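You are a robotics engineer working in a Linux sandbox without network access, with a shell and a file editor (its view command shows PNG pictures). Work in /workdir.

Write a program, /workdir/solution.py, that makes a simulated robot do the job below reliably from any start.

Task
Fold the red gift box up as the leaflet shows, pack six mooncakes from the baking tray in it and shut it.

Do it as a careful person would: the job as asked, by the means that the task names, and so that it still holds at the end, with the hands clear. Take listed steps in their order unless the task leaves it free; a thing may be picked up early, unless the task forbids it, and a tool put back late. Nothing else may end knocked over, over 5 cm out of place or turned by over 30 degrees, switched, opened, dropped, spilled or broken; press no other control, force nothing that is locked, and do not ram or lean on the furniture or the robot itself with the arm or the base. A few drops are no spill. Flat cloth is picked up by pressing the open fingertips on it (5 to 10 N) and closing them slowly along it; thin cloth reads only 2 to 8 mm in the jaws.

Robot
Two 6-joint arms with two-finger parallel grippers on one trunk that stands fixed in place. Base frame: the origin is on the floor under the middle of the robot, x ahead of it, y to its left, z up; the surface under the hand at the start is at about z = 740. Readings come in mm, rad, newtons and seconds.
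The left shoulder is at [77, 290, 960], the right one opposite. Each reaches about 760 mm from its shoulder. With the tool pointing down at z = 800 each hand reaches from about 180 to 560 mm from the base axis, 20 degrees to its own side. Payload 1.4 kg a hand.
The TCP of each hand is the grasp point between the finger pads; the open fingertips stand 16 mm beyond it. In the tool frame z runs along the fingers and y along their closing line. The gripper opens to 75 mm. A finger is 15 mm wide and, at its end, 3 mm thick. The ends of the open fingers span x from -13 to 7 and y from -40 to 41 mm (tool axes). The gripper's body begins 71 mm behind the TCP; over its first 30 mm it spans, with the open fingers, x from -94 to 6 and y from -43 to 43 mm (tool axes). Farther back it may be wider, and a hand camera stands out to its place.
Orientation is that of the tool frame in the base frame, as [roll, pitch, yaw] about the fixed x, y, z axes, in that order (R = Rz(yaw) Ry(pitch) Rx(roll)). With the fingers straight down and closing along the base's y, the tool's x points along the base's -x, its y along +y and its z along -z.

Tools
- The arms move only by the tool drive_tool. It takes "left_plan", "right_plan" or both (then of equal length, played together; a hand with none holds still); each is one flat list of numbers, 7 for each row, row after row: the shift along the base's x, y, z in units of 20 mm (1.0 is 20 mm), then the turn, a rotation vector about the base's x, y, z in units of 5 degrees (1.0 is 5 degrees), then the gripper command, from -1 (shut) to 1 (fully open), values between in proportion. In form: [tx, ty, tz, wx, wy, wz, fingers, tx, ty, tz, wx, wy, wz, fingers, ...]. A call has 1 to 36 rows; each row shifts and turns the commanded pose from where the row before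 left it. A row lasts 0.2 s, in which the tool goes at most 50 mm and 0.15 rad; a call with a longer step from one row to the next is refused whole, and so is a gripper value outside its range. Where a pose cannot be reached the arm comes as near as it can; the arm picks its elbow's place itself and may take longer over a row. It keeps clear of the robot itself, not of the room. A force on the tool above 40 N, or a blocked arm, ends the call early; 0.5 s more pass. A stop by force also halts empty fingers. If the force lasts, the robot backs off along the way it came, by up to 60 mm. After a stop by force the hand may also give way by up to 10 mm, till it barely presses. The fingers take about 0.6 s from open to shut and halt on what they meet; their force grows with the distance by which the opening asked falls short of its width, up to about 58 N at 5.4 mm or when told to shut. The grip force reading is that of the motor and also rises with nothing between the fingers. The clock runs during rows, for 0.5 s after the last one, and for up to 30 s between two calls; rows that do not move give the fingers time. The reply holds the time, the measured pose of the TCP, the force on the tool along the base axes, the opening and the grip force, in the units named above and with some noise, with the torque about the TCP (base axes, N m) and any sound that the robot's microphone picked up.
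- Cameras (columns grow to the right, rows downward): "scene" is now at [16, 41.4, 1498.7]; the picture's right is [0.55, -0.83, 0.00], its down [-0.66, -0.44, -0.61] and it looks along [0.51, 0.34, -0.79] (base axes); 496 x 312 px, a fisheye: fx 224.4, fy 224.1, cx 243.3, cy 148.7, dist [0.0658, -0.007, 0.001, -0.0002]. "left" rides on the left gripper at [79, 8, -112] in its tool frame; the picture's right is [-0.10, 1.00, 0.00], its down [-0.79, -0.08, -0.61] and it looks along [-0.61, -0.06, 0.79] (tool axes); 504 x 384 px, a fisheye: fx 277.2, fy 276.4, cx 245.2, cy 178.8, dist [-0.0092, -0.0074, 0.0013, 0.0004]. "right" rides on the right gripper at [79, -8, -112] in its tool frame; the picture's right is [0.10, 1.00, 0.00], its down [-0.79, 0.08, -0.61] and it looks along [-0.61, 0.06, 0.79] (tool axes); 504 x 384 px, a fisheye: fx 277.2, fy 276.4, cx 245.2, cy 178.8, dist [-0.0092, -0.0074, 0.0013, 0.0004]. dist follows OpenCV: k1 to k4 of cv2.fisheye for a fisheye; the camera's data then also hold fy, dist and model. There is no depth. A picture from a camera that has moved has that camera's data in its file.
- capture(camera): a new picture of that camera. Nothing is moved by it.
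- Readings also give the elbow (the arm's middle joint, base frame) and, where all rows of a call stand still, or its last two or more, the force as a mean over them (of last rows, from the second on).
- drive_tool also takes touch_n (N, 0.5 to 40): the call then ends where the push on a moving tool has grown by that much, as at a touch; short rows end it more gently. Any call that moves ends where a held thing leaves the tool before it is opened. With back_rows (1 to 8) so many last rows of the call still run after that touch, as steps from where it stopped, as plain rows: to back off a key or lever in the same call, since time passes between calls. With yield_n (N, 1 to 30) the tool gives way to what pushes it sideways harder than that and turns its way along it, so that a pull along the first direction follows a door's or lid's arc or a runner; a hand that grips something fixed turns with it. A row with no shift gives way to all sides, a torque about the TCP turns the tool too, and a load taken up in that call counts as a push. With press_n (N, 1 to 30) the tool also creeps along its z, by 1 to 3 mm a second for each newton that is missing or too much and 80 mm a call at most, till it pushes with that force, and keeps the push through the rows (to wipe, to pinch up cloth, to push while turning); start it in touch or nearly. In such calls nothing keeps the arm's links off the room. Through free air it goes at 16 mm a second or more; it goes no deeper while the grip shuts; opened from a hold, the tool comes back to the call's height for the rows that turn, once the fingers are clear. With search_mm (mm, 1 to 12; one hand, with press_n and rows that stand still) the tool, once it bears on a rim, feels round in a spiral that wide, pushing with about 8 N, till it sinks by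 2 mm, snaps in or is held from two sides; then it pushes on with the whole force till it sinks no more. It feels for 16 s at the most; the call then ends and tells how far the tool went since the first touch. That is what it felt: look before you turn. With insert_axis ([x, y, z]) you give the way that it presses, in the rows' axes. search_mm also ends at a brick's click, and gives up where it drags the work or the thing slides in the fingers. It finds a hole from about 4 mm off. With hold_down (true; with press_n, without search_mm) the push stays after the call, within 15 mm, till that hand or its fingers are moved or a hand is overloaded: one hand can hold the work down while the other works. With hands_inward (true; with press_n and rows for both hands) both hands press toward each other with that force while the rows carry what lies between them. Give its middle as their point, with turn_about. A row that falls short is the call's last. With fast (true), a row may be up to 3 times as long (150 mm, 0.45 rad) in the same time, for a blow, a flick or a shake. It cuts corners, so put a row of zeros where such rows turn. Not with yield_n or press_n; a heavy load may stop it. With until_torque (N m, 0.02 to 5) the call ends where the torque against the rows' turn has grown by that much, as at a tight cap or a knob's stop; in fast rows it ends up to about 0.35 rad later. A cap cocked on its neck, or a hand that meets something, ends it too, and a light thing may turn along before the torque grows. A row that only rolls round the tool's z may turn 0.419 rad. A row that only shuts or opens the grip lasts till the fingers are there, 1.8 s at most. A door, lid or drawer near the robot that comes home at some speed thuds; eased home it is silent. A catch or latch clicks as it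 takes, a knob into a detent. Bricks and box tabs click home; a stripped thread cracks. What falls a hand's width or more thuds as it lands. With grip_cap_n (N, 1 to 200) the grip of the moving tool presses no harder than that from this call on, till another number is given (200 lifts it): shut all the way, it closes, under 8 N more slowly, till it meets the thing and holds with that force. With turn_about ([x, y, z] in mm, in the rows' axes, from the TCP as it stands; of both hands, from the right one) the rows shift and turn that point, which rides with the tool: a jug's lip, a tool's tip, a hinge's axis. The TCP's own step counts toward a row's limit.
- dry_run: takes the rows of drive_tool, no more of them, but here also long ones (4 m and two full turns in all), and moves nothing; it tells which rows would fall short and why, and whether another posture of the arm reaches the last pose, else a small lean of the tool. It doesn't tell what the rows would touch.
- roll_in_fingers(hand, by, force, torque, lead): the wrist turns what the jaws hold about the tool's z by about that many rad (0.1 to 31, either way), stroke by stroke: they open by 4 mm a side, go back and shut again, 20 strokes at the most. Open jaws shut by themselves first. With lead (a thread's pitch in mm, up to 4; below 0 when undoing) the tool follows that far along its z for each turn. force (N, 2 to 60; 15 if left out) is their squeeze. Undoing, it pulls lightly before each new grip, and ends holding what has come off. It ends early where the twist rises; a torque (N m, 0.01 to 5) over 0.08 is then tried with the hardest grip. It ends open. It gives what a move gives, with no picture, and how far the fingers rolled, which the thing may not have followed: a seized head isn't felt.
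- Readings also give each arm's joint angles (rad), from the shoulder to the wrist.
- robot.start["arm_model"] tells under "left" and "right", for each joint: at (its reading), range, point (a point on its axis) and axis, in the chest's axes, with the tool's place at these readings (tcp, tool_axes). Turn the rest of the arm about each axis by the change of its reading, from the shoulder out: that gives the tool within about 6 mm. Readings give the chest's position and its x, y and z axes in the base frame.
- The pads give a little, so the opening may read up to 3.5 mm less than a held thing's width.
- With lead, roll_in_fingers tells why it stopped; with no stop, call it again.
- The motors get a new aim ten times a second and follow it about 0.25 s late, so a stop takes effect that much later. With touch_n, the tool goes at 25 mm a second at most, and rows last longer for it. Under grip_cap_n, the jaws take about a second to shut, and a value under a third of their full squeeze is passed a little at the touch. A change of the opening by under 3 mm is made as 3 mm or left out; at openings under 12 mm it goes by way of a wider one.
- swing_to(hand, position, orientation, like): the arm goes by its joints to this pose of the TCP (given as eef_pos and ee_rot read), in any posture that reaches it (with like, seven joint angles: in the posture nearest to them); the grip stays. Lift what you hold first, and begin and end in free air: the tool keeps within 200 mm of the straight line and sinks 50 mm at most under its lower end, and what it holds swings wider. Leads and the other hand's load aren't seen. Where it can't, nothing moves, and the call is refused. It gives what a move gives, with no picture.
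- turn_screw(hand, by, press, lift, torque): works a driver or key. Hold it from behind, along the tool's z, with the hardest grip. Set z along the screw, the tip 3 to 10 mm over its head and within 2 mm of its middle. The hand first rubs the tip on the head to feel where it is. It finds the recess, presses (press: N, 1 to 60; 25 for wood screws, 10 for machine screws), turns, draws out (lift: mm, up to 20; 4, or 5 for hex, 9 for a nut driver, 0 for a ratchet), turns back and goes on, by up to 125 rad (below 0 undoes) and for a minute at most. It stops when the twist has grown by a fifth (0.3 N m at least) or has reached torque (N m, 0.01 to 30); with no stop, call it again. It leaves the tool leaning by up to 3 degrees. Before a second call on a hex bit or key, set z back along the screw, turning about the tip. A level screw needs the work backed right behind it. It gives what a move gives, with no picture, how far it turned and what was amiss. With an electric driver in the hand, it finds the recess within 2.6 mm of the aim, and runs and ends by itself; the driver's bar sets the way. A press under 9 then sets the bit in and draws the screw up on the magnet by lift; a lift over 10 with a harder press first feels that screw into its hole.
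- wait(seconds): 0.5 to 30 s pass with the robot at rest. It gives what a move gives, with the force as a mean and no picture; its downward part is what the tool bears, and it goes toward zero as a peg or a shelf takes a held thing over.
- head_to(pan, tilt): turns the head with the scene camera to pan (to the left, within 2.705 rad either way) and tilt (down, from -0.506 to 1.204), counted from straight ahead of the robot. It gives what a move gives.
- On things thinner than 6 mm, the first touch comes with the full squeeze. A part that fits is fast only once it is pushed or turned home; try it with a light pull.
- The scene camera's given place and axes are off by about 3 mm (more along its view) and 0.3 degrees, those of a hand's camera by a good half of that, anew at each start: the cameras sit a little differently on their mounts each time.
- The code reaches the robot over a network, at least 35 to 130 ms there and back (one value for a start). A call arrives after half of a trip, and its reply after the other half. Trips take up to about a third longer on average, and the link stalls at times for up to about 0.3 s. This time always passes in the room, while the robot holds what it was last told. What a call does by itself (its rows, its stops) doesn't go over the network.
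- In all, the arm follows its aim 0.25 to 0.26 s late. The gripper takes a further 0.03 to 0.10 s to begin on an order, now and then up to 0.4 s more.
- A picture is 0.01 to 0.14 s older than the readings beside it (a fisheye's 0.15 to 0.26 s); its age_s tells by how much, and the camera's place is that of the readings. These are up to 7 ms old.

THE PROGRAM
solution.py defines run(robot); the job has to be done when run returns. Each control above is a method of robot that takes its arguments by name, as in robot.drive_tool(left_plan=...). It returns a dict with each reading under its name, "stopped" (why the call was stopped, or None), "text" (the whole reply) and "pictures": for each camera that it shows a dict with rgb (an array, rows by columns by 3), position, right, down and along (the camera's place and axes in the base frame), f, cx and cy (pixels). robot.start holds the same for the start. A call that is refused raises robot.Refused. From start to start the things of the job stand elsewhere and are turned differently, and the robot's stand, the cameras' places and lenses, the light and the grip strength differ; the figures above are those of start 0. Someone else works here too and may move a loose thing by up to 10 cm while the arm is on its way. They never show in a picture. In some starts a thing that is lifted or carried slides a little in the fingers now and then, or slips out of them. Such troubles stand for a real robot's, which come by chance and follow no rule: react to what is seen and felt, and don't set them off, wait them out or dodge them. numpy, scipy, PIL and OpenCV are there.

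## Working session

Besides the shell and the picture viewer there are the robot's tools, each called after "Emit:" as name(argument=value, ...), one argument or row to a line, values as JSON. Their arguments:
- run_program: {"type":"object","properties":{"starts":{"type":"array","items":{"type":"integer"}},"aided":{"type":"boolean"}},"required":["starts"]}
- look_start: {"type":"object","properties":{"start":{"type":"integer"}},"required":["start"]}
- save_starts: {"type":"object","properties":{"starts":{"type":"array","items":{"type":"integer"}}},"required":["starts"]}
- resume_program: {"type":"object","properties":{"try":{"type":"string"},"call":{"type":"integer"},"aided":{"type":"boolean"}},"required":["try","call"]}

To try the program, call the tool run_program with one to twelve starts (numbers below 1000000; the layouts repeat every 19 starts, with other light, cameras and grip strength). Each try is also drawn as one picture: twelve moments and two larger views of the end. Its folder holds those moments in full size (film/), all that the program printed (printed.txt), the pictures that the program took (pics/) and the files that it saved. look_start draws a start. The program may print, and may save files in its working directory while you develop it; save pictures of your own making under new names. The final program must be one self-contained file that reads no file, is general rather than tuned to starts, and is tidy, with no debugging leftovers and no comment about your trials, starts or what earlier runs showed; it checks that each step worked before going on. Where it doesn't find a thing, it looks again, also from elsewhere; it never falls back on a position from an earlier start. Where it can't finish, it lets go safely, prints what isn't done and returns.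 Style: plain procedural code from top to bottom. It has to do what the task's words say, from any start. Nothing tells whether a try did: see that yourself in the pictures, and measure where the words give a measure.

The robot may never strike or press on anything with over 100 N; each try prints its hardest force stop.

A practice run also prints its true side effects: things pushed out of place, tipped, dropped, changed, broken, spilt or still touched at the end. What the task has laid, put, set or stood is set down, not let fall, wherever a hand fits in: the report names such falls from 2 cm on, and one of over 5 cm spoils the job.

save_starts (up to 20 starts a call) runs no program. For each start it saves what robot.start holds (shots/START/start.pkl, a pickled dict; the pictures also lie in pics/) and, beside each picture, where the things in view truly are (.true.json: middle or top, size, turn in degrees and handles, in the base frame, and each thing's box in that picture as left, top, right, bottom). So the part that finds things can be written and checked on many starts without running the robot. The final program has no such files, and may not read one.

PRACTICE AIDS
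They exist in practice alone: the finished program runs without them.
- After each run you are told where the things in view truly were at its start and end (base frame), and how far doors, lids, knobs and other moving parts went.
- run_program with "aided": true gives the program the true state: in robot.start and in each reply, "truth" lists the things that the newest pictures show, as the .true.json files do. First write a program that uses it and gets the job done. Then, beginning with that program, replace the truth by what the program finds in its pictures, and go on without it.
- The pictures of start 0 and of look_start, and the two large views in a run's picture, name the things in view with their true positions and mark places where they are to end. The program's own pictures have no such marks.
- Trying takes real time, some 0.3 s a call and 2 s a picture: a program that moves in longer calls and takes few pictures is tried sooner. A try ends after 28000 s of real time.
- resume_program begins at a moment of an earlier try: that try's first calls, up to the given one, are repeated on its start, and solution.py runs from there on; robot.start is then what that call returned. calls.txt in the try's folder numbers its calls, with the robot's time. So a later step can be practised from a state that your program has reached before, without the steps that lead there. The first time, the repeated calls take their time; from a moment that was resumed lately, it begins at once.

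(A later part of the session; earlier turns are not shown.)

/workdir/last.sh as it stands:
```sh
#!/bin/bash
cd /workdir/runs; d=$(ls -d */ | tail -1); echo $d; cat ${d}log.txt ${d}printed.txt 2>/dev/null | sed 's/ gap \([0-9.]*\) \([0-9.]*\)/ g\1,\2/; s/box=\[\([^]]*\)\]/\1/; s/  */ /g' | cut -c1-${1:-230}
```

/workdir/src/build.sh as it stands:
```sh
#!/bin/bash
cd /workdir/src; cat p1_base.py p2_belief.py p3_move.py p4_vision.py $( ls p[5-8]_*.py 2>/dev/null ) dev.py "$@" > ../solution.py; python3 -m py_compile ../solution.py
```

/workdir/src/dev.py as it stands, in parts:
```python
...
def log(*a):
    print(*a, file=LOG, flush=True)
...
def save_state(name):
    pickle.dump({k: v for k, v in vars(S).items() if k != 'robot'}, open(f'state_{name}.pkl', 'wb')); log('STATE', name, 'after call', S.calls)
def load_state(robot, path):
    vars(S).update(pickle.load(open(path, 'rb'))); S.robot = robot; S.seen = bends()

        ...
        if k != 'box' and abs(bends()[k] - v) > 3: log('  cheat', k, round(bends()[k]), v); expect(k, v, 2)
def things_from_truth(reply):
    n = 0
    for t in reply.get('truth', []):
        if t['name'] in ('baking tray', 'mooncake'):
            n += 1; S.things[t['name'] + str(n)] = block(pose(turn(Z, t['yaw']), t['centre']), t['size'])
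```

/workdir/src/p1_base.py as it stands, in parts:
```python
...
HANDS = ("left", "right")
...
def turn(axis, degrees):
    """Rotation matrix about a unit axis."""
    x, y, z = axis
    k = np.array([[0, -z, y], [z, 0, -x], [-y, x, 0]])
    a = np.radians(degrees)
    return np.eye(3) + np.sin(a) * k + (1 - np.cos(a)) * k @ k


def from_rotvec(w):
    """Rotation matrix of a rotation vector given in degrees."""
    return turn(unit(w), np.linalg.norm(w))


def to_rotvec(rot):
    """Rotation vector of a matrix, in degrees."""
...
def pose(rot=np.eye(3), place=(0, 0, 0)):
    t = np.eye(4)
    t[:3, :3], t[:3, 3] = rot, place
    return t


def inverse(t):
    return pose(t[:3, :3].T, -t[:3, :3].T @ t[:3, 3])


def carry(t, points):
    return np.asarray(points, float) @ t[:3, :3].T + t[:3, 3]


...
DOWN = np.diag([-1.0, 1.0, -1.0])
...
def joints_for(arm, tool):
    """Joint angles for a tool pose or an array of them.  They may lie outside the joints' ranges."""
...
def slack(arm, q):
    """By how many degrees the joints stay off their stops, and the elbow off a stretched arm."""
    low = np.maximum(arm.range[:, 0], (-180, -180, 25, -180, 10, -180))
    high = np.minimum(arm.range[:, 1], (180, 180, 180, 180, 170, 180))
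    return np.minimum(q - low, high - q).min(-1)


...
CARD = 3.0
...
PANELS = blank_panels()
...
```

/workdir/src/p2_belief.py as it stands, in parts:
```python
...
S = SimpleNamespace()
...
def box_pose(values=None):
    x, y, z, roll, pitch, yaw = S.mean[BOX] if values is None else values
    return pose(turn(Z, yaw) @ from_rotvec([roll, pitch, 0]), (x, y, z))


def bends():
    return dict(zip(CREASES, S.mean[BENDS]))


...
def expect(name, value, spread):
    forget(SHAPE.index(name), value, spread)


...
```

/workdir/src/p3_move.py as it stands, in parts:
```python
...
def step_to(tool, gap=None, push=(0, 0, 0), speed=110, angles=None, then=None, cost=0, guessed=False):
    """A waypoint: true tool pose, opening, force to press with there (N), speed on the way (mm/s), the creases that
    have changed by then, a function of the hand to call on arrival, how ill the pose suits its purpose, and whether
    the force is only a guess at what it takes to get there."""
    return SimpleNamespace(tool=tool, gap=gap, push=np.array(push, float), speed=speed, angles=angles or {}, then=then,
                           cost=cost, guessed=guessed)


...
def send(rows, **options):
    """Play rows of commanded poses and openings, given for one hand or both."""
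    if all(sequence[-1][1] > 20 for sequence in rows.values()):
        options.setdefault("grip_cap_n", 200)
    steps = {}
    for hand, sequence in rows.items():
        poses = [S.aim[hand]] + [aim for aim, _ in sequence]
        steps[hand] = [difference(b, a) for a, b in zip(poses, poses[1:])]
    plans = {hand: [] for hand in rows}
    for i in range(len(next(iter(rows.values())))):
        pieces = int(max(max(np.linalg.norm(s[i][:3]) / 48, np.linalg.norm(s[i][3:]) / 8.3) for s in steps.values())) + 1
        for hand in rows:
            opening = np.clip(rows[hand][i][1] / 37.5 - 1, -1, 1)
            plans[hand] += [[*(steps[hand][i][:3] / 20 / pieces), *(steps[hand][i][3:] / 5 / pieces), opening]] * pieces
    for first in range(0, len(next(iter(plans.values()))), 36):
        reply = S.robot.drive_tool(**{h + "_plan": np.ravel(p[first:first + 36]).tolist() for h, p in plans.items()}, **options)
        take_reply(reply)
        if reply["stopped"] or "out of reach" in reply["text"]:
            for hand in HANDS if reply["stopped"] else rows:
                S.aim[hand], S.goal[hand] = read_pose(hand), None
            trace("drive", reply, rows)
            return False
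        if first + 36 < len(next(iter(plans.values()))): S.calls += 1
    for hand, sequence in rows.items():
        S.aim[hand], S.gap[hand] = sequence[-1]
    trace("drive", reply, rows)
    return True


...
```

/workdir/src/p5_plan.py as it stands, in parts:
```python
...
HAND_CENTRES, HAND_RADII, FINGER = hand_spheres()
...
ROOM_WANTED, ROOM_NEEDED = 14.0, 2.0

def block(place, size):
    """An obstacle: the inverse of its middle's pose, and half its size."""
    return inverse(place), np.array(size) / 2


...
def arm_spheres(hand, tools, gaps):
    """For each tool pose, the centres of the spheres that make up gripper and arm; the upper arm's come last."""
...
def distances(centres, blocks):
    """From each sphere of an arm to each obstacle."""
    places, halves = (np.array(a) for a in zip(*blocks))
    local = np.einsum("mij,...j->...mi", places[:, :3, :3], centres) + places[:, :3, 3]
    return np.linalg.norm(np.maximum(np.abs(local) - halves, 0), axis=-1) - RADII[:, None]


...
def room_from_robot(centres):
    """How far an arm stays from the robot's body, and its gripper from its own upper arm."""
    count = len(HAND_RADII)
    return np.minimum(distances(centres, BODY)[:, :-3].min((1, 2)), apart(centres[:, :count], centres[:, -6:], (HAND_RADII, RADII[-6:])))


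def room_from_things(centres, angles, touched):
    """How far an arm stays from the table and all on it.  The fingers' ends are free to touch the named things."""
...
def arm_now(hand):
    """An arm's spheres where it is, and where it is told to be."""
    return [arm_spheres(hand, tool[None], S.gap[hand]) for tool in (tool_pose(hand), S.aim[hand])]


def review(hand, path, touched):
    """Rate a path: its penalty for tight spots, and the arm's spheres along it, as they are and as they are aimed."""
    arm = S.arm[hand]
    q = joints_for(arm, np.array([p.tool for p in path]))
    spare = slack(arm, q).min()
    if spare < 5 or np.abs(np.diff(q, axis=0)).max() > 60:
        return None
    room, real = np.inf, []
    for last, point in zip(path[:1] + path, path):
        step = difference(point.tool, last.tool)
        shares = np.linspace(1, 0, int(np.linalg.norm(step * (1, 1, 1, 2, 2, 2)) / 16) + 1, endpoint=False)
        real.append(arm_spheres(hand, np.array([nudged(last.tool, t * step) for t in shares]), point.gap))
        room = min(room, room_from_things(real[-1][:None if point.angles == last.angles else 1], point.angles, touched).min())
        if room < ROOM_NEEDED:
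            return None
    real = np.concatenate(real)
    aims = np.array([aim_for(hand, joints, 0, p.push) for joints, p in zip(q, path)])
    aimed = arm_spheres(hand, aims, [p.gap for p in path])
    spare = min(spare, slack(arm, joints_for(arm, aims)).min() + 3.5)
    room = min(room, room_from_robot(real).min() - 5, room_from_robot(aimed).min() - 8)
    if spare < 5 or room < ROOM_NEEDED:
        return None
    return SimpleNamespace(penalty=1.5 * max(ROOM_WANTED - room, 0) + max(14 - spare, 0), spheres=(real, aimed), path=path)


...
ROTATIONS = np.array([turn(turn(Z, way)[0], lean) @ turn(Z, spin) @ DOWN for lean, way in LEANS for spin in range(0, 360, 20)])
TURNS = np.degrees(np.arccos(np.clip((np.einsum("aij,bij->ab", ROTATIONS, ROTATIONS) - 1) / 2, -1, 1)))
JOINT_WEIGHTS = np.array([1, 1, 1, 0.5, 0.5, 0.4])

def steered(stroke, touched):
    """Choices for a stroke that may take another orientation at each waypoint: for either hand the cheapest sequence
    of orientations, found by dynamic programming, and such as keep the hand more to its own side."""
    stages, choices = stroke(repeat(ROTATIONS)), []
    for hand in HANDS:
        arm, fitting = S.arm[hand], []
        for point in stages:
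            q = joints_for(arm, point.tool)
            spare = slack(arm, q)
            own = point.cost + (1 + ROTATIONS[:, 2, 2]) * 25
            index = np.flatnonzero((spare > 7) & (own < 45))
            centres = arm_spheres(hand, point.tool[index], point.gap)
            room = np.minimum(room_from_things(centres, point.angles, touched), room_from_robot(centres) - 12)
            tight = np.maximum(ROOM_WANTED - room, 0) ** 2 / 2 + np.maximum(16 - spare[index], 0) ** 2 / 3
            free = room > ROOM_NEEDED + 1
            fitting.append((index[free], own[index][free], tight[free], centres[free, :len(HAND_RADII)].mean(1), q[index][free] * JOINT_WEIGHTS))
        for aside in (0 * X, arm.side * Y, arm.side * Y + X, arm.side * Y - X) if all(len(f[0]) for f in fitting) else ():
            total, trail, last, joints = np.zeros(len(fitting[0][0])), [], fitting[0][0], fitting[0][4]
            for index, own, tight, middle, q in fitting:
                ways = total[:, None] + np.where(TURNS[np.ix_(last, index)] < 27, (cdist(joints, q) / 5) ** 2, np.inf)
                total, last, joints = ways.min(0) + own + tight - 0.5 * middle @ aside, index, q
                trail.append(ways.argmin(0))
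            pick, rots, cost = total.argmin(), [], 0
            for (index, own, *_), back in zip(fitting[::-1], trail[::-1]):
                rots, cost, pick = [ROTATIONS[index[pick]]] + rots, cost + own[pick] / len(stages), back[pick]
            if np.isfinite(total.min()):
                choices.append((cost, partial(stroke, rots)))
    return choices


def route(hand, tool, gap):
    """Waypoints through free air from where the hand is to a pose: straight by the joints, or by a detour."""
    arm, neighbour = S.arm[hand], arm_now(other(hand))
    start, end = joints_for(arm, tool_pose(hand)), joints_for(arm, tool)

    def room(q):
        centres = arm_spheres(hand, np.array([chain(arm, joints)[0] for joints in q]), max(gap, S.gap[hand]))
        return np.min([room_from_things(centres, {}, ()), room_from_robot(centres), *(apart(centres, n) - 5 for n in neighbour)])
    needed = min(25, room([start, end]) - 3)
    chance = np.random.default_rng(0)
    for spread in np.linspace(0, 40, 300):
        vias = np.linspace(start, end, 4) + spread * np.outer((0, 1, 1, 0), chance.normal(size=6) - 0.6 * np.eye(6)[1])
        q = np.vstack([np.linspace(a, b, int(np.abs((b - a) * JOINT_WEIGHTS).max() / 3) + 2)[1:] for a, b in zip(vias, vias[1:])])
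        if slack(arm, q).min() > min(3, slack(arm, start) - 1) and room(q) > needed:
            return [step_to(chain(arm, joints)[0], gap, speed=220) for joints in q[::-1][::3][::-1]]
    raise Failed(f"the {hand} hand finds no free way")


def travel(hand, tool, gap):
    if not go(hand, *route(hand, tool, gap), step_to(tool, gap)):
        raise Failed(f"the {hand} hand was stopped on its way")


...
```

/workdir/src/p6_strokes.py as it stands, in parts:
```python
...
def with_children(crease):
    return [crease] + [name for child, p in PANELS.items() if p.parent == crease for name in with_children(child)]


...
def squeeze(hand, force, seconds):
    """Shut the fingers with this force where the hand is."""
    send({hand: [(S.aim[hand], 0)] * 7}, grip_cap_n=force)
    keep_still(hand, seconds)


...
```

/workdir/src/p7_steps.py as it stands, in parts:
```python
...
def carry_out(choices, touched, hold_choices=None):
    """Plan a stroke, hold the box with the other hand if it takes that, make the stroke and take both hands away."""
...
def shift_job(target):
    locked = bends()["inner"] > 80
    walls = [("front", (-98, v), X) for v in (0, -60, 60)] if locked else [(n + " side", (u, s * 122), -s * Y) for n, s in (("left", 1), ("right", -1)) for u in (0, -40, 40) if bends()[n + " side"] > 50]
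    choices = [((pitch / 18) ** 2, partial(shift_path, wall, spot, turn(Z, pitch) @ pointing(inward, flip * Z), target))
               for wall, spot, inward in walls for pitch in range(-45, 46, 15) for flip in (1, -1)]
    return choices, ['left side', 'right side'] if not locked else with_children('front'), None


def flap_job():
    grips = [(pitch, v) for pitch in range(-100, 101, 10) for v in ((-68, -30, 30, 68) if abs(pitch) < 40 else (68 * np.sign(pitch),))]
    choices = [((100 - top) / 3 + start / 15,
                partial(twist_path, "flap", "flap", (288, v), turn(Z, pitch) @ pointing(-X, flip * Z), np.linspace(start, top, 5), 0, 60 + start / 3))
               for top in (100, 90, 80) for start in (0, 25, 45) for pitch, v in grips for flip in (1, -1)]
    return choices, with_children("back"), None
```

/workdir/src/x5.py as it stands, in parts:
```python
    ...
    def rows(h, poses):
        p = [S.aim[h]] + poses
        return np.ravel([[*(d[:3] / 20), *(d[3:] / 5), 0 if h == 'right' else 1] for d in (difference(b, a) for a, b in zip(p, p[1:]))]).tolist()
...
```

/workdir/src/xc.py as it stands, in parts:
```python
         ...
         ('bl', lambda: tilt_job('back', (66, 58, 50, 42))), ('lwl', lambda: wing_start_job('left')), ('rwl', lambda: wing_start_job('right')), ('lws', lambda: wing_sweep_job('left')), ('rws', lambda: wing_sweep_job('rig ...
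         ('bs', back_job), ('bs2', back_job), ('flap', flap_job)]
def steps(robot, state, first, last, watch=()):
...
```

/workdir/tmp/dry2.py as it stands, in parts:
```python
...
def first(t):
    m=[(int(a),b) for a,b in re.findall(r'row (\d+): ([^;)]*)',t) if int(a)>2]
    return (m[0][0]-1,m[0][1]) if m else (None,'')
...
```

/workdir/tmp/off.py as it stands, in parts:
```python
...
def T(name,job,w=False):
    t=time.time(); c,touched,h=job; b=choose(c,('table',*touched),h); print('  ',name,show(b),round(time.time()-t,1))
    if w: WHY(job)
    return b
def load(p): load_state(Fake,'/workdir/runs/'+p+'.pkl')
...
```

```bash
cd /workdir/src; python3 - <<'E'
s=open('p5_plan.py').read()
i=s.index('def steered'); j=s.index('        for aside in')
s=s[:i]+'''def fitting(hand, point, touched):
    """Of a waypoint's many orientations, those that a hand can take: their index, own cost, cost of tightness,
    the gripper's middle and the weighted joint angles."""
    q = joints_for(S.arm[hand], point.tool)
    spare, own = slack(S.arm[hand], q), point.cost + (1 + point.tool[:, 2, 2]) * 25
    index = np.flatnonzero((spare > 7) & (own < 45))
    centres = arm_spheres(hand, point.tool[index], point.gap)
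    room = np.minimum(room_from_things(centres, point.angles, touched), room_from_robot(centres) - 12)
    tight = np.maximum(ROOM_WANTED - room, 0) ** 2 / 2 + np.maximum(16 - spare[index], 0) ** 2 / 3
    facts = index, own[index], tight, centres[:, :len(HAND_RADII)].mean(1), q[index] * JOINT_WEIGHTS
    return [fact[room > ROOM_NEEDED + 1] for fact in facts]


def steered(stroke, touched):
    """Choices for a stroke that may take another orientation at each waypoint: for either hand the cheapest sequence
    of orientations, found by dynamic programming, and such as keep the hand more to its own side."""
    points, choices = stroke(repeat(ROTATIONS)), []
    for hand in HANDS:
        side, stages = S.arm[hand].side * Y, [fitting(hand, point, touched) for point in points]
        for aside in (0 * X, side, side + X, side - X) if all(len(stage[0]) for stage in stages) else ():
            total, trail, last, joints = np.zeros(len(stages[0][0])), [], stages[0][0], stages[0][4]
            for index, own, tight, middle, q in stages:
                ways = total[:, None] + np.where(TURNS[np.ix_(last, index)] < 27, (cdist(joints, q) / 5) ** 2, np.inf)
                total, last, joints = ways.min(0) + own + tight - 0.5 * middle @ aside, index, q
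                trail.append(ways.argmin(0))
            pick, rots, cost = total.argmin(), [], 0
            for (index, own, *_), back in zip(stages[::-1], trail[::-1]):
                rots, cost, pick = [ROTATIONS[index[pick]]] + rots, cost + own[pick] / len(stages), back[pick]
            if np.isfinite(total.min()):
                choices.append((cost, partial(stroke, rots)))
    return choices


'''+s[s.index('def route'):]
open('p5_plan.py','w').write(s)
s=open('p6_strokes.py').read()
s+='''

CAKE_WIDTH, CAKE_HEIGHT, CAKE_GRIP = 49.0, 25.0, 3.5
SLOTS = [(u, v) for u in (33, -28) for v in (59, 0, -59)]


def over_cake(rot, foot, gap, up=0, **more):
    """A waypoint with the fingers round a cake that stands on this point (base frame), or so far above that."""
    tool = np.tile(np.eye(4), (*rot.shape[:-2], 1, 1))
    tool[..., :3, :3], tool[..., :3, 3] = rot, foot + (13 + up) * Z - 7 * rot[..., 2]
    return step_to(tool, gap, **more)


def cake_path(name, slot, first, second):
    """Take a cake with the first orientation and set it into a slot of the box with the second."""
    start, end = S.cakes[name], carry(box_pose(), (*slot, CARD))
    swing = to_rotvec(second @ first.T)
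    path = [over_cake(first, start, 72, 75), over_cake(first, start, 66, 32, speed=80, then=settle),
            over_cake(first, start, 66, speed=50, then=take_cake), over_cake(first, start, CAKE_WIDTH, 38, speed=70)]
    way = np.linalg.norm(end - start)
    for t in np.linspace(0, 1, 7)[1:]:
        foot = start + t * (end - start)
        outside = np.max(np.abs(carry(inverse(box_pose()), foot)[:2]) - (80, 103))
        path.append(over_cake(from_rotvec(t * swing) @ first, foot, CAKE_WIDTH, 38 if outside > 35 + way / 6 else 64, speed=130))
    path[-1].then = settle
    return path + [over_cake(second, end, CAKE_WIDTH, 30, speed=60), over_cake(second, end, CAKE_WIDTH, -1, speed=35, then=partial(set_opening, gap=58)),
                   over_cake(second, end, 58, 30, speed=60), over_cake(second, end, 58, 80)]


def take_cake(hand):
    squeeze(hand, CAKE_GRIP, 0.5)
    return abs(S.now[hand + "_finger_gap"] - CAKE_WIDTH) < 8
'''
open('p6_strokes.py','w').write(s)
E
grep -n "gap" p3_move.py | head -30
```

```text
8:def step_to(tool, gap=None, push=(0, 0, 0), speed=110, angles=None, then=None, cost=0, guessed=False):
12:    return SimpleNamespace(tool=tool, gap=gap, push=np.array(push, float), speed=speed, angles=angles or {}, then=then,
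41:    q, sense, gap, rows = read_joints(hand), S.sense[hand].copy(), S.gap[hand], []
43:        step, gap_end = difference(point.tool, last.tool), gap if point.gap is None else point.gap
49:            rows.append((aim_for(hand, q, sense, last.push + t * (point.push - last.push)), gap + t * (gap_end - gap)))
50:        last, gap = point, gap_end
78:        S.aim[hand], S.gap[hand] = sequence[-1]
91:            gap = next((p.gap for p in path[:i][::-1] if p.gap is not None), S.gap[hand])
92:            squeeze = 0 if path[i].gap is None else abs(path[i].gap - gap)
128:        send({hand: [(within_range(arm, ahead), S.gap[hand])] * 2})
```

```bash
cd /workdir/src; python3 - <<'E'
s=open('p3_move.py').read()
s=s.replace("cost=0, guessed=False):","cost=0, guessed=False, held=0):")
s=s.replace("cost=cost, guessed=guessed)","cost=cost, guessed=guessed, width=max(gap or 0, held))")
s=s.replace('''    if all(sequence[-1][1] > 20 for sequence in rows.values()):
        options.setdefault("grip_cap_n", 200)
''','')
open('p3_move.py','w').write(s)
s=open('p5_plan.py').read()
s=s.replace("for t in shares]), point.gap))","for t in shares]), point.width))").replace("[p.gap for p in path]","[p.width for p in path]").replace("point.tool[index], point.gap)","point.tool[index], point.width)")
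s=s.replace('''arm_spheres(hand, tool[None], S.gap[hand])''','''arm_spheres(hand, tool[None], S.now[hand + "_finger_gap"])''')
s=s.replace("step_to(tool, gap)):","step_to(tool, gap), grip_cap_n=200):")
open('p5_plan.py','w').write(s)
s=open('p6_strokes.py').read()
i=s.index('def cake_path')
s=s[:i]+'''def cake_path(name, slot, first, second):
    """Take a cake with the first orientation and set it into a slot of the box with the second."""
    start, end = S.cakes[name], carry(box_pose(), (*slot, CARD))
    swing, way, carried = to_rotvec(second @ first.T), np.linalg.norm(end - start), partial(over_cake, gap=0, held=CAKE_WIDTH)
    path = [over_cake(first, start, 72, 75), over_cake(first, start, 66, 32, speed=80, then=settle),
            over_cake(first, start, 66, speed=50, then=take_cake), carried(first, start, up=38, speed=70)]
    for t in np.linspace(0, 1, 7)[1:]:
        foot = start + t * (end - start)
        outside = np.max(np.abs(carry(inverse(box_pose()), foot)[:2]) - (80, 103))
        path.append(carried(from_rotvec(t * swing) @ first, foot, up=38 if outside > 35 + way / 6 else 64, speed=130))
    path[-1].then = settle
    return path + [carried(second, end, up=30, speed=60), carried(second, end, up=-1, speed=35, then=release_cake),
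                   over_cake(second, end, 58, 30, speed=60), over_cake(second, end, 58, 80)]


def take_cake(hand):
    squeeze(hand, CAKE_GRIP, 0.5)
    return abs(S.now[hand + "_finger_gap"] - CAKE_WIDTH) < 8


def release_cake(hand):
    send({hand: [(S.aim[hand], 58)] * 5})
'''
open('p6_strokes.py','w').write(s)
s=open('p7_steps.py').read()
s+='''

def cake_job(name, slot):
    choices, touched = [], [name, "tray", "floor", *(other for other in S.cakes if other != name and False)]
    for lean in range(0, 49, 8):
        rots = np.array([turn(Z, yaw) @ turn(Y, -lean * flip) @ DOWN for yaw in range(0, 360, 12) for flip in (1, -1)])
        for hand in HANDS:
            ends = [fitting(hand, over_cake(rots, foot, gap), ("table", *touched)) for foot, gap in ((S.cakes[name], 66), (carry(box_pose(), (*slot, CARD)), 58))]
            firsts, seconds = (index[np.argsort(tight + np.abs(q[:, 4] - 45) / 20)[:5]] for index, _, tight, _, q in ends)
            choices += [((lean / 16) ** 2, partial(cake_path, name, slot, rots[a], rots[b])) for a in firsts for b in seconds if (a - b) % 2 == 0]
    return choices, touched, None
'''
open('p7_steps.py','w').write(s)
s=open('dev.py').read()
i=s.index('def things_from_truth')
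s=s[:i]+'''def things_from_truth(reply):
    S.things, S.cakes = {}, {}
    for t in reply.get('truth', []):
        if t['name'] == 'baking tray': S.things['tray'] = block(pose(turn(Z, t['yaw']), t['centre']), t['size'])
        if t['name'] == 'mooncake': place_cake(f'cake {len(S.cakes)}', np.array(t['centre']) - 12.5 * Z)
def place_cake(name, foot):
    S.cakes[name] = foot; S.things[name] = block(pose(place=foot + 12.5 * Z), (44, 44, 25))
'''
open('dev.py','w').write(s)
s=open('xc.py').read()
s=s.replace("('bs2', back_job), ","('bs2', back_job), ('shift2', lambda: shift_job((340, 130, 32))), ")
s+='''def pack(robot):
    things_from_truth(pickle.load(open('/workdir/tmp/truth2.pkl', 'rb')))
    for slot in SLOTS:
        B = inverse(box_pose())
        name = min((n for n in S.cakes if np.abs(carry(B, S.cakes[n])[:2]).max() > 110), key=lambda n: np.linalg.norm(carry(B, S.cakes[n])))
        log('=====', name, slot); carry_out(*cake_job(name, slot)); place_cake(name, carry(box_pose(), (*slot, CARD)))
        log('cakes', [np.round(carry(inverse(box_pose()), t['centre'])).astype(int).tolist() for t in S.last['truth'] if t['name'] == 'mooncake'])
    save_state('packed')
'''
open('xc.py','w').write(s)
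E
python3 - <<'E'
import pickle,json
t=json.load(open([f for f in __import__('glob').glob('/workdir/shots/2/pics/*scene.true.json')+__import__('glob').glob('/workdir/shots/2/*scene*.true.json')][0]))
print(type(t), (t if isinstance(t,list) else list(t.keys()))[:3])
E
```

```text
<class 'dict'> ['time_s', 'things']
```

```bash
cd /workdir/src; python3 - <<'E'
import pickle,json,glob
f=(glob.glob('/workdir/shots/2/pics/*scene.true.json')+glob.glob('/workdir/shots/2/*scene*.true.json'))[0]
t=json.load(open(f))['things']; print([ (x['name'],x.get('centre'),x.get('size')) for x in t if x['name'] in('mooncake','baking tray')][:8]); print(t[1])
pickle.dump({'truth':t},open('/workdir/tmp/truth2.pkl','wb'))
E
cat > x9.py <<'E'
@guarded
def run(robot):
    steps(robot, '069_start2/state_bs2', 'shift2', 'flap', ('flap',))
    pack(robot)
E
./build.sh xc.py x9.py; cd ../tmp; cat > t5.py <<'E'
exec(open('/workdir/tmp/off.py').read())
load('069_start2/state_bs2')
for g in S.goal.values(): g.width=g.gap
things_from_truth(pickle.load(open('/workdir/tmp/truth2.pkl', 'rb')))
T('shift',shift_job((340,130,32)))
S.mean[[0,1,5]]=340,130,32; T('flap',flap_job()); expect('flap',48,1)
for slot in SLOTS:
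    B = inverse(box_pose())
    name = min((n for n in S.cakes if np.abs(carry(B, S.cakes[n])[:2]).max() > 110), key=lambda n: np.linalg.norm(carry(B, S.cakes[n])))
    t=time.time(); j=cake_job(name,slot); print(len(j[0]),round(time.time()-t,1)); b=T(name,j); place_cake(name, carry(box_pose(), (*slot, CARD)))
E
OMP_NUM_THREADS=1 python3 t5.py
```

```text
[('mooncake', [402.0, -154.0, 756.0], [49.0, 49.0, 25.0]), ('mooncake', [322.0, -145.0, 756.0], [49.0, 49.0, 25.0]), ('mooncake', [410.0, -74.0, 756.0], [49.0, 49.0, 25.0]), ('mooncake', [330.0, -66.0, 756.0], [49.0, 49.0, 25.0]), ('mooncake', [489.0, -82.0, 756.0], [49.0, 49.0, 25.0]), ('mooncake', [481.0, -162.0, 756.0], [49.0, 49.0, 25.0]), ('baking tray', [406.0, -114.0, 746.0], [190.0, 270.0, 12.0])]
{'name': 'mooncake', 'centre': [402.0, -154.0, 756.0], 'size': [49.0, 49.0, 25.0], 'yaw': 135.0, 'tilt': 0, 'foot_top_z': [744.0, 769.0], 'box': [337, 152, 350, 166]}
   shift    5 shift l (-98, 0) z[ 0.  0. -1.]x[-0.1  1.  -0. ] 0.0
   flap    7 twist l (288, 68) z[ 0.  -0.5 -0.9]x[-0.  -0.9  0.5] 1.1
25 0.3
   cake 3    8 cake l (33, 59) z[ 0. -0. -1.]x[-0.8  0.5 -0. ] 0.5
216 0.3
   cake 2    5 cake l (33, 0) z[ 0. -0. -1.]x[1.  0.1 0. ] 0.1
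15 0.2
   cake 4   17 cake l (33, -59) z[ 0.2 -0.5 -0.8]x[-0.3  0.8 -0.5] 0.4
0 0.3
   cake 1 NONE 0.0
10 0.3
   cake 0   17 cake r (-28, 0) z[ 0.3 -0.  -1. ]x[-1.   0.1 -0.3] 0.3
0 0.3
   cake 5 NONE 0.0
```

```bash
cd /workdir/src; python3 - <<'E'
s=open('p5_plan.py').read()
s=s.replace('''def block(place, size):
    """An obstacle: the inverse of its middle's pose, and half its size."""
    return inverse(place), np.array(size) / 2
''','''def block(place, size, cylinder=False):
    """An obstacle: the inverse of its middle's pose, half its size, and whether it is round."""
    return inverse(place), np.array(size) / 2, cylinder
''')
s=s.replace('''    places, halves = (np.array(a) for a in zip(*blocks))
    local = np.einsum("mij,...j->...mi", places[:, :3, :3], centres) + places[:, :3, 3]
''','''    places, halves, cylinders = (np.array(a) for a in zip(*blocks))
    local = (centres @ places[:, :3, :3].reshape(-1, 3).T).reshape(*centres.shape[:-1], len(blocks), 3) + places[:, :3, 3]
    local[..., cylinders, :2] = np.linalg.norm(local[..., cylinders, :2], axis=-1, keepdims=True) * (1, 0)
''')
open('p5_plan.py','w').write(s)
s=open('dev.py').read()
s=s.replace("(44, 44, 25))","(49, 49, 25), True)")
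s=s.replace("S.robot = robot; S.seen = bends()","S.robot = robot; S.seen = bends(); S.blocks = {}; S.things = {k: (*v, False)[:3] for k, v in S.things.items()}")
open('dev.py','w').write(s)
E
./build.sh xc.py x9.py; cd ../tmp; cat > t5.py <<'E'
exec(open('/workdir/tmp/off.py').read())
load('069_start2/state_bs2')
things_from_truth(pickle.load(open('/workdir/tmp/truth2.pkl', 'rb')))
S.mean[[0,1,5]]=340,130,32; expect('flap',48,1)
for slot in SLOTS:
    B = inverse(box_pose())
    name = min((n for n in S.cakes if np.abs(carry(B, S.cakes[n])[:2]).max() > 110), key=lambda n: np.linalg.norm(carry(B, S.cakes[n])))
    for hand in HANDS:
      o=[]
      for lean in range(0, 49, 8):
        rots = np.array([turn(Z, yaw) @ turn(Y, -lean * flip) @ DOWN for yaw in range(0, 360, 12) for flip in (1, -1)])
        ends = [fitting(hand, over_cake(rots, foot, gap), ("table",name,'tray','floor')) for foot, gap in ((S.cakes[name], 66), (carry(box_pose(), (*slot, CARD)), 58))]
        o.append('/'.join(f"{len(e[0])}({e[2].min() if len(e[0]) else 0:.0f})" for e in ends))
      print(name,slot,hand[0],*o)
    place_cake(name, carry(box_pose(), (*slot, CARD)))
E
OMP_NUM_THREADS=1 python3 t5.py
```

```text
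cake 3 (33, 59) l 40(0)/4(28) 33(0)/5(7) 20(0)/4(25) 13(0)/2(22) 8(0)/2(31) 7(0)/2(29) 5(11)/0(0)
cake 3 (33, 59) r 40(0)/0(0) 37(0)/0(0) 26(0)/0(0) 17(0)/0(0) 12(0)/1(57) 13(0)/1(56) 7(4)/0(0)
cake 2 (33, 0) l 14(0)/20(0) 25(0)/21(0) 22(0)/15(0) 19(0)/8(1) 13(0)/5(2) 8(0)/5(10) 3(19)/3(17)
cake 2 (33, 0) r 38(0)/0(0) 39(0)/0(0) 33(0)/3(6) 19(0)/6(0) 16(0)/4(2) 13(0)/3(12) 0(0)/2(45)
cake 4 (33, -59) l 0(0)/0(0) 0(0)/0(0) 0(0)/0(0) 6(0)/0(0) 11(0)/1(54) 6(0)/0(0) 2(4)/0(0)
cake 4 (33, -59) r 38(0)/0(0) 30(0)/2(59) 25(0)/0(0) 23(0)/0(0) 20(0)/1(54) 14(0)/0(0) 0(0)/0(0)
cake 1 (-28, 59) l 6(0)/0(0) 21(0)/0(0) 16(0)/0(0) 11(0)/0(0) 10(0)/0(0) 8(0)/0(0) 2(4)/0(0)
cake 1 (-28, 59) r 40(0)/0(0) 39(0)/0(0) 32(0)/0(0) 25(0)/0(0) 21(0)/0(0) 14(0)/0(0) 14(4)/0(0)
cake 0 (-28, 0) l 0(0)/2(41) 0(0)/0(0) 0(0)/0(0) 9(0)/0(0) 11(0)/0(0) 12(0)/0(0) 0(0)/0(0)
cake 0 (-28, 0) r 38(0)/2(41) 39(0)/0(0) 36(0)/0(0) 30(0)/0(0) 27(0)/0(0) 18(0)/0(0) 8(4)/0(0)
cake 5 (-28, -59) l 0(0)/0(0) 0(0)/0(0) 0(0)/0(0) 0(0)/0(0) 0(0)/0(0) 7(0)/0(0) 0(0)/0(0)
cake 5 (-28, -59) r 40(0)/0(0) 38(0)/0(0) 30(0)/0(0) 28(0)/0(0) 24(0)/0(0) 20(0)/0(0) 8(4)/0(0)
```

```bash
cd /workdir/src; python3 - <<'E'
s=open('p6_strokes.py').read()
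s=s.replace("SLOTS = [(u, v) for u in (33, -28) for v in (59, 0, -59)]","SLOTS = [(32, 57), (32, -57), (34, 0), (-26, 57), (-26, -57), (-28, 0)]")
s=s.replace("foot + (13 + up) * Z - 7 * rot[..., 2]","foot + (15 + up) * Z - 10 * rot[..., 2]")
s=s.replace("58, 30, speed=60), over_cake(second, end, 58, 80)","56, 30, speed=60), over_cake(second, end, 56, 80)").replace("(S.aim[hand], 58)","(S.aim[hand], 56)")
open('p6_strokes.py','w').write(s)
s=open('p7_steps.py').read()
i=s.index('def cake_job')
s=s[:i]+'''def cake_job(name, slot):
    choices, touched = [], [name, "tray", *(panel for panel in PANELS if panel not in with_children("lid"))]
    for lean in range(-32, 49, 8):
        rots = np.array([turn(Z, yaw) @ turn(Y, -lean) @ DOWN for yaw in range(0, 360, 10)])
        for hand in HANDS:
            ends = [fitting(hand, over_cake(rots, foot, gap), ("table", *touched)) for foot, gap in ((S.cakes[name], 66), (carry(box_pose(), (*slot, CARD)), 56))]
            firsts, seconds = (index[np.argsort(tight + np.abs(q[:, 4] - 45) / 20)[:3]] for index, _, tight, _, q in ends)
            choices += [((lean / 16) ** 2, partial(cake_path, name, slot, rots[a], rots[b])) for a in firsts for b in seconds]
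    return choices, touched, None
'''
open('p7_steps.py','w').write(s)
E
./build.sh xc.py x9.py; cd ../tmp; cat > t5.py <<'E'
exec(open('/workdir/tmp/off.py').read())
load('069_start2/state_bs2')
for bp in [(340,130,32),(330,150,5),(340,130,50)]:
  things_from_truth(pickle.load(open('/workdir/tmp/truth2.pkl', 'rb')))
  S.mean[[0,1,5]]=bp; expect('flap',48,1); print(bp)
  for slot in SLOTS:
    B = inverse(box_pose())
    name = min((n for n in S.cakes if np.abs(carry(B, S.cakes[n])[:2]).max() > 110), key=lambda n: np.linalg.norm(carry(B, S.cakes[n])))
    t=time.time(); j=cake_job(name,slot); b=T(name,j); place_cake(name, carry(box_pose(), (*slot, CARD)))
E
OMP_NUM_THREADS=1 python3 t5.py
```

```text
(340, 130, 32)
   cake 3    0 cake l (32, 57) z[ 0. -0. -1.]x[-0.8  0.5 -0. ] 0.0
   cake 2    5 cake r (32, -57) z[ 0. -0. -1.]x[-0.8  0.5 -0. ] 0.3
   cake 4    6 cake l (34, 0) z[ 0.1 -0.4 -0.9]x[-0.3  0.9 -0.4] 0.1
   cake 1    3 cake l (-26, 57) z[-0.  -0.3 -1. ]x[ 0.   1.  -0.3] 0.5
   cake 0    0 cake r (-26, -57) z[ 0.1 -0.  -1. ]x[-1.   0.2 -0.1] 0.3
   cake 5    9 cake r (-28, 0) z[ 0.1 -0.  -1. ]x[-1.   0.2 -0.1] 1.0
(330, 150, 5)
   cake 3    0 cake l (32, 57) z[ 0. -0. -1.]x[-1.   0.1 -0. ] 0.0
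   cake 2    3 cake r (32, -57) z[ 0. -0. -1.]x[-1.   0.1 -0. ] 0.1
   cake 4    2 cake r (34, 0) z[ 0.4  0.2 -0.9]x[-0.8 -0.4 -0.4] 0.2
   cake 1    5 cake l (-26, 57) z[-0.1 -0.1 -1. ]x[-0.7 -0.7  0.1] 0.6
   cake 0    4 cake r (-26, -57) z[ 0. -0. -1.]x[-1.   0.1 -0. ] 0.0
   cake 5    9 cake r (-28, 0) z[ 0.3  0.1 -1. ]x[-0.9 -0.2 -0.3] 0.6
(340, 130, 50)
   cake 3    0 cake l (32, 57) z[ 0. -0. -1.]x[-0.6  0.8 -0. ] 0.0
   cake 2    2 cake l (32, -57) z[ 0. -0. -1.]x[ 0.9 -0.3  0. ] 0.0
   cake 4    6 cake l (34, 0) z[ 0.  -0.4 -0.9]x[ 0.   0.9 -0.4] 0.0
   cake 1    2 cake l (-26, 57) z[ 0. -0. -1.]x[-1. -0. -0.] 0.1
   cake 0    0 cake r (-26, -57) z[ 0.1 -0.1 -1. ]x[-0.9  0.5 -0.1] 0.1
   cake 5    9 cake r (-28, 0) z[ 0. -0. -1.]x[-0.6  0.8 -0. ] 1.0
```

Emit:
resume_program(
  try="069_start2",
  call=304,
  aided=true,
)

```text
start 2: the program ran to its end; ended at 934 s after 155 calls; force stops 0; side effects: none; picture: runs/070_start2/film.png
truly, at the start (base frame, mm): red gift box middle [438.0, 181.0, 741.0], turned -72.0 degrees; mooncake middle [402.0, -154.0, 756.0], turned 135.0 degrees; red gift box inside top [439.0, 182.0, 743.0], turned -72.0 degrees; mooncake middle [322.0, -145.0, 756.0], turned 101.0 degrees; mooncake middle [410.0, -74.0, 756.0], turned 118.0 degrees; mooncake middle [330.0, -66.0, 756.0], turned 84.0 degrees; mooncake middle [489.0, -82.0, 756.0], turned 152.0 degrees; mooncake middle [481.0, -162.0, 756.0], turned 169.0 degrees; baking tray middle [406.0, -114.0, 746.0], turned -96.0 degrees; red gift box inner wall middle [289.0, 133.0, 741.0], turned to -0.0 degrees (shut 90.0, open 0.0); red gift box wall top middle [315.0, 142.0, 741.0], turned to -0.0 degrees (shut 90.0, open 0.0); red gift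 box front wall middle [341.0, 150.0, 741.0], turned to -0.0 degrees (shut 90.0, open 0.0); red gift box right front ear middle [379.0, 30.0, 741.0], turned to -0.0 degrees (shut 90.0, open 0.0); red gift box left front ear middle [302.0, 270.0, 741.0], turned to -0.0 degrees (shut 90.0, open 0.0); red gift box right side middle [476.0, 61.0, 741.0], turned to 0.0 degrees (shut 90.0, open 0.0); yellow t-shirt middle [616.0, -312.0, 752.0], its own corners (two of the hem, then the upper outer ends) [[491.0, -241.0, 742.0], [504.0, -238.0, 752.0], [592.0, -322.0, 756.0], [597.0, -338.0, 745.0]], the middle of its top edge [518.0, -383.0, 749.0], 25% lying open
truly, at the end (base frame, mm): red gift box middle [334.0, 125.0, 741.0], turned -61.0 degrees; mooncake middle [331.0, 192.0, 755.0], turned -36.0 degrees; red gift box inside top [336.0, 126.0, 743.0], turned -61.0 degrees; mooncake middle [387.0, 91.0, 755.0], turned -90.0 degrees; mooncake middle [356.0, 146.0, 755.0], turned 151.0 degrees; mooncake middle [282.0, 164.0, 755.0], turned 41.0 degrees; mooncake middle [428.0, -102.0, 756.0], turned 137.0 degrees; mooncake middle [481.0, -162.0, 756.0], turned 169.0 degrees; baking tray middle [406.0, -114.0, 746.0], turned -96.0 degrees; red gift box right side middle [384.0, 36.0, 766.0], turned to 88.9 degrees (shut 90.0, open 0.0); red gift box right front ear middle [306.0, 26.0, 767.0], turned to 89.6 degrees (shut 90.0, open 0.0); red gift box right back ear middle [435.0, 96.0, 766.0], turned to 88.1 degrees (shut 90.0, open 0.0); red gift box left lid wing middle [439.0, 291.0, 822.0], turned to 101.6 degrees (shut 90.0, open 0.0); yellow t-shirt middle [616.0, -312.0, 752.0], its own corners (two of the hem, then the upper outer ends) [[491.0, -241.0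, 742.0], [504.0, -238.0, 752.0], [592.0, -322.0, 756.0], [597.0, -338.0, 745.0]], the middle of its top edge [518.0, -383.0, 749.0], 25% lying open; red gift box front wall middle [267.0, 87.0, 766.0], turned to 89.5 degrees (shut 90.0, open 0.0); red gift box inner wall middle [274.0, 91.0, 767.0], turned to 97.2 degrees (shut 90.0, open 0.0)
truly, parts that move: red gift box inner wall turns from 90 (shut) to 0 (open) degrees: -0 at the start, -0 to 99.3 on the way, 97.2 at the end; red gift box wall top turns from 90 (shut) to 0 (open) degrees: -0 at the start, -0 to 82.1 on the way, 81.8 at the end; red gift box front wall turns from 90 (shut) to 0 (open) degrees: -0 at the start, -0 to 90.4 on the way, 89.5 at the end; red gift box right front ear turns from 90 (shut) to 0 (open) degrees: -0 at the start, -0 to 89.6 on the way, 89.6 at the end; red gift box left front ear turns from 90 (shut) to 0 (open) degrees: -0 at the start, -0 to 89.6 on the way, 89.6 at the end; red gift box right side turns from 90 (shut) to 0 (open) degrees: 0 at the start, 0 to 88.9 on the way, 88.9 at the end; red gift box left side turns from 90 (shut) to 0 (open) degrees: 91.1 at the start, 90.9 to 91.1 on the way, 90.9 at the end; red gift box left back ear turns from 90 (shut) to 0 (open) degrees: 88.6 at the start, 88.6 to 89.3 on the way, 89 at the end
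```

```bash
cd /workdir; ./last.sh 170 | cut -c1-150 | head -64; ./last.sh | grep -E "^cakes|STATE|PLAN|rror|Fail" | tail -14
```

```text
070_start2/
===== shift2
PLAN 5 shift l (-98, 0) z[ 0. 0. -1.]x[-0.1 1. -0. ]
#305 t=707 l tip [-77.3 0.4 112.9] e [ 1.5 0.4 -0.1] [] F [0.4 0.5 1.1] g43.7,0.0 | 325 155 741 5 0 rs=89 
#306 look left n=98 ok=0.96 chi=3 box [320.3 158.7 5.4] | 325 155 741 5 0 rs=89
#308 t=710 l tip [-79. -0.7 22.6] e [-2.7 -0.7 -0.4] [] F [ 0.5 -0.4 1.7] g43.7,0.0 | 325 155 741 5 0 rs=89 
#309 t=714 l tip [-80. 0.2 20.8] e [-3.8 0.2 -2.2] [] F [-0.9 -0.6 1.3] g9.0,21.8 | 318 154 742 5 0 rs=89 
#310 t=718 l tip [-50.3 -64.9 102.1] e [ 0.3 -0.7 -0.9] [] F [ 2.2 -2.1 -1.9] g44.1,0.0 | 341 126 741 30 0 rs=89 
#311 look left n=90 ok=0.96 chi=1 box [337. 129.4 30.2] | 341 126 741 30 0
#312 t=722 l tip [ 91.7 272.4 245. ] e [-0. 1.1 1. ] [] F [ 0.1 -0.8 -1.2] g75.0,0.1 | 341 126 741 30 0 lw=102 
#313 look scene n=386 ok=0.99 chi=1 box [336.5 129.9 30.1] | 341 126 741 30 0 lw=102
STATE shift2 after call 313
===== flap
PLAN 3 twist l (288, 68) z[ 0. -0.6 -0.8]x[-0. -0.8 0.6]
#314 t=728 l tip [254.8 113.5 178. ] e [0. 0.5 2.1] [] F [-2.9 0.3 -0.5] g75.0,0.1 | 341 126 741 30 0 rw=98 
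#315 look left n=279 ok=0.87 chi=12 box [336.4 129.6 30.2] | 341 126 741 30 0 rw=98
#317 t=730 l tip [253.9 111.8 176. ] e [-0.6 -1.2 -0.2] [45] F [ 1.5 -0.8 0.5] g75.0,0.1 | 341 126 741 30 0 flap=0 rw=98 
#318 t=731 l tip [243.1 69.7 125.3] e [-0. 1.7 1.6] [45] F [2. 1. 1.1] g75.0,0.0 | 341 126 741 30 0 flap=0 rw=98 
#319 t=734 l tip [242.4 68.5 125.9] e [-0.7 0.5 2.2] [45] F [0.9 0.3 1.4] g2.1,59.9 | 336 124 744 30 2 flap=44 lid=2 rw=98 back=32 
#320 t=735 l tip [233. 67.4 124.7] e [-5.8 -0.6 0.5] [59] F [3.4 0.1 1.3] g2.1,60.0 | 332 121 745 30 2 flap=57 lid=2 rw=98 back=32 
#321 t=736 l tip [229.4 66.8 123.2] e [-5.1 -1.2 -0.3] [72] F [3.6 0.9 0.6] g2.1,60.0 | 334 123 745 30 3 flap=72 lid=2 rw=98 back=32 
#322 t=737 l tip [225.9 67.5 120.2] e [-4.6 -0.5 -1.7] [86] F [ 3.6 0.1 -0.4] g2.1,60.9 | 336 124 745 30 3 flap=86 lid=2 rw=98 back=32 
#323 t=738 l tip [225.4 67.5 120.4] e [-1.7 -0.5 1. ] [100] F [2.8 0.9 1.9] g2.1,59.7 | 343 128 742 30 0 flap=99 lid=2 back=32 rw=98 
#324 t=739 l tip [228.6 65.8 122.3] e [-1.1 -2.2 1. ] [90] F [-2.6 -1.3 -1. ] g2.1,59.6 | 343 125 742 30 0 flap=90 lid=1 rw=98 back=32 
#325 t=740 l tip [232.8 66.7 125.8] e [ 0.3 -1.3 3. ] [79] F [-3.1 -0. 0.6] g2.1,60.0 | 343 126 742 30 0 flap=80 lid=1 rw=98 back=32 
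#326 t=741 l tip [236.1 66.3 127.4] e [ 0.5 -1.7 3.7] [69] F [-2.3 0.6 0.8] g2.1,60.1 | 343 126 742 30 0 flap=70 rw=98 back=32 
#327 t=742 l tip [239.2 67.1 127.2] e [ 0.4 -0.9 3. ] [59] F [-3.8 -0.2 0.3] g2.1,59.8 | 340 125 742 30 0 flap=60 rw=98 back=32 
#328 t=744 l tip [241.5 66.5 126.2] e [-0.6 -1.5 2.3] [48] F [-5.4 -0.5 0.3] g2.1,60.3 | 338 124 741 29 0 flap=50 rw=98 back=32 
#329 t=745 l tip [241.2 67.7 124.5] e [-0.9 -0.3 0.5] [48] F [-1.8 -0.2 0.3] g29.6,0.1 | 338 124 741 29 0 flap=49 rw=98 back=32 
#330 t=746 l tip [247.4 105.7 168. ] e [-1.7 -0.8 -1.3] [48] F [-3. -1.2 -2.5] g29.6,0.0 | 338 124 741 29 0 flap=49 rw=98 back=32 
#331 look left n=279 ok=0.95 chi=7 box [333.1 130. 30.1] | 338 124 741 29 0 flap=49
#332 t=751 l tip [ 94.9 269.3 245.1] e [0.3 0.5 1.1] [] F [ 2.5 -0.5 0.9] g74.5,0.1 | 338 124 741 29 0 
#333 look scene n=372 ok=0.99 chi=6 box [332.5 127.9 30. ] | 338 124 741 29 0
STATE flap after call 333
===== cake 3 (32, 57)
PLAN 0 cake l (32, 57) z[ 0. -0. -1.]x[-0.9 0.5 -0. ]
#334 t=756 l tip [-101.6 -167.2 90.2] e [-2.4 -0.6 2.7] [] F [-0.5 4.2 0.2] g71.6,0.0 | 338 124 741 29 0 
#335 look left n=163 ok=0.91 chi=5 box [332.7 127.9 30. ] | 338 124 741 29 0
#337 t=758 l tip [-101.1 -166.3 88.4] e [-1.7 0.3 0.9] [] F [-0.4 3.8 -0.1] g71.6,0.1 | 338 124 741 29 0 
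#338 t=759 l tip [-100.9 -167.5 46. ] e [-1.5 -1. 1.5] [] F [-0.4 -0.3 1.3] g65.9,0.0 | 338 124 741 29 0 
#339 t=760 l tip [-100.4 -165.2 42.9] e [-1.1 1.3 -1.6] [] F [-0.9 5.1 0.4] g65.9,0.0 | 338 124 741 29 0 
#340 t=761 l tip [ -99.4 -166.2 45.2] e [-0. 0.4 0.7] [] F [-0.9 2.4 -0.3] g65.9,0.0 | 338 124 741 29 0 
#341 t=762 l tip [ -99.7 -167.2 14.4] e [-0.3 -0.6 1.9] [] F [-0.3 -1.2 0.6] g65.9,0.1 | 338 124 741 29 0 
#342 t=766 l tip [-100.2 -164.9 10.4] e [-0.8 1.6 -2.1] [] F [-0.3 -0.2 1.2] g43.5,6.5 | 338 124 741 29 0 
wait 338 124 741 29 0
#344 t=769 l tip [ -99.6 -165. 45.5] e [-0.3 1.5 -5.1] [] F [-0.3 -0.4 -2.1] g43.5,6.0 | 338 124 741 29 0 
#345 t=770 l tip [ -78.5 -128.6 71.4] e [-1. 0.6 -5. ] [] F [ 1.2 -6. -1.6] g43.5,6.6 | 338 124 741 29 0 
#346 t=771 l tip [-56.5 -90.6 72.7] e [-0.9 1.4 -3.7] [] F [-0.1 -1.6 -0.3] g43.5,6.9 | 338 124 741 29 0 
#347 t=772 l tip [-34.9 -53.8 73.5] e [-1.2 1. -2.7] [] F [ 0.5 -3.5 -0.5] g43.5,7.2 | 338 124 741 29 0 
#348 t=774 l tip [-12.6 -16.5 74. ] e [-0.8 1. -2.2] [] F [ 1.3 -5.7 -1.2] g43.5,6.8 | 338 124 741 29 0 
#349 t=775 l tip [ 9.6 20.4 75.5] e [-0.5 0.6 -0.6] [] F [ 0.6 -3.7 -1. ] g43.5,6.4 | 338 124 741 29 0 
#350 t=776 l tip [30.7 57.3 74.9] e [-1.3 0.3 -1.1] [] F [ 0.7 -2.5 -0.7] g43.5,7.1 | 338 124 741 29 0 
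#351 t=777 l tip [31.4 57.6 75.8] e [-0.6 0.6 -0.2] [] F [-0.5 -1.6 0. ] g43.5,6.3 | 338 124 741 29 0 
#352 t=779 l tip [31.2 59. 41.4] e [-0.8 2. -0.6] [] F [ 0.5 -2. 0.1] g43.5,6.2 | 338 124 741 29 0 
#353 t=780 l tip [31.5 58.9 10.1] e [-0.5 1.9 -0.9] [] F [-1.1 0.7 1.9] g43.5,6.8 | 338 124 741 29 0 
#354 t=782 l tip [30.9 59.7 9.6] e [-1.1 2.7 -1.4] [] F [ 0.1 -0.4 1.3] g56.5,0.1 | 338 124 741 29 0 
#355 t=783 l tip [32.4 57.8 41.5] e [ 0.4 0.8 -0.5] [] F [ 0.2 -0.8 -2.5] g56.5,0.0 | 338 124 741 29 0 
#356 t=785 l tip [32.4 57.6 91.7] e [ 0.4 0.6 -0.3] [] F [-0.3 0.5 -3.5] g56.5,0.1 | 338 124 741 29 0 
#357 look left n=110 ok=0.83 chi=2 box [332.8 126.7 30.9] | 338 124 741 29 0 lfe=90
#358 t=791 l tip [100.2 272. 243.7] e [ 0.1 1.8 -0.3] [] F [-0.2 -1.4 -1.1] g75.0,0.0 | 338 124 741 29 0 lfe=90 
#359 look scene n=382 ok=0.99 chi=6 box [332.6 127. 30.3] | 338 124 741 29 0 lfe=90
 cheat left front ear 86 89.6
cakes [[33, 55, 15], [-147, -230, 16], [-35, -213, 16], [30, -259, 16], [-18, -324, 16], [-82, -278, 16]]
===== cake 2 (32, -57)
STATE shift2 after call 313
PLAN 3 twist l (288, 68) z[ 0. -0.6 -0.8]x[-0. -0.8 0.6]
STATE flap after call 333
PLAN 0 cake l (32, 57) z[ 0. -0. -1.]x[-0.9 0.5 -0. ]
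cakes [[33, 55, 15], [-147, -230, 16], [-35, -213, 16], [30, -259, 16], [-18, -324, 16], [-82, -278, 16]]
PLAN 4 cake r (32, -57) z[ 0. -0. -1.]x[-0.9 0.5 -0. ]
cakes [[33, 54, 15], [32, -61, 15], [-144, -233, 16], [33, -260, 16], [-14, -325, 16], [-78, -279, 16]]
PLAN 6 cake l (34, 0) z[ 0.1 -0.4 -0.9]x[-0.3 0.9 -0.4]
cakes [[34, 54, 15], [32, -62, 15], [32, 1, 15], [-145, -233, 16], [-15, -326, 16], [-79, -279, 16]]
PLAN 4 cake l (-26, 57) z[ 0. -0.3 -1. ]x[-0. 1. -0.3]
cakes [[33, 54, 15], [32, -62, 15], [32, 2, 15], [-23, 54, 15], [-77, -282, 16], [-13, -328, 16]]
PLAN 1 cake r (-26, -57) z[ 0. -0. -1.]x[-0.9 0.5 -0. ]
 raise Failed("stopped")
<run_path>.Failed: stopped
```

```bash
cd /workdir/runs/070_start2; ls v*.jpg | tr '\n' ' '; python3 - <<'E'
import cv2,glob,numpy as np
fs=sorted(glob.glob('v*.jpg'))
pick=[f for f in fs if f[1:4] in ('335','357')]+fs[-1:]+[f for f in fs if 'scene' in f][-1:]
ims=[cv2.resize(cv2.imread(f),(756,540)) for f in pick]
cv2.imwrite('/workdir/tmp/m.png',np.vstack([np.hstack(ims[:2]),np.hstack(ims[2:4])]))
E
```

```text
v306_left.jpg v311_left.jpg v313_scene.jpg v315_left.jpg v331_left.jpg v333_scene.jpg v335_left.jpg v357_left.jpg v359_scene.jpg v361_right.jpg v386_right.jpg v388_scene.jpg v390_left.jpg v416_left.jpg v418_scene.jpg v420_left.jpg v444_left.jpg v446_scene.jpg v448_right.jpg 
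```

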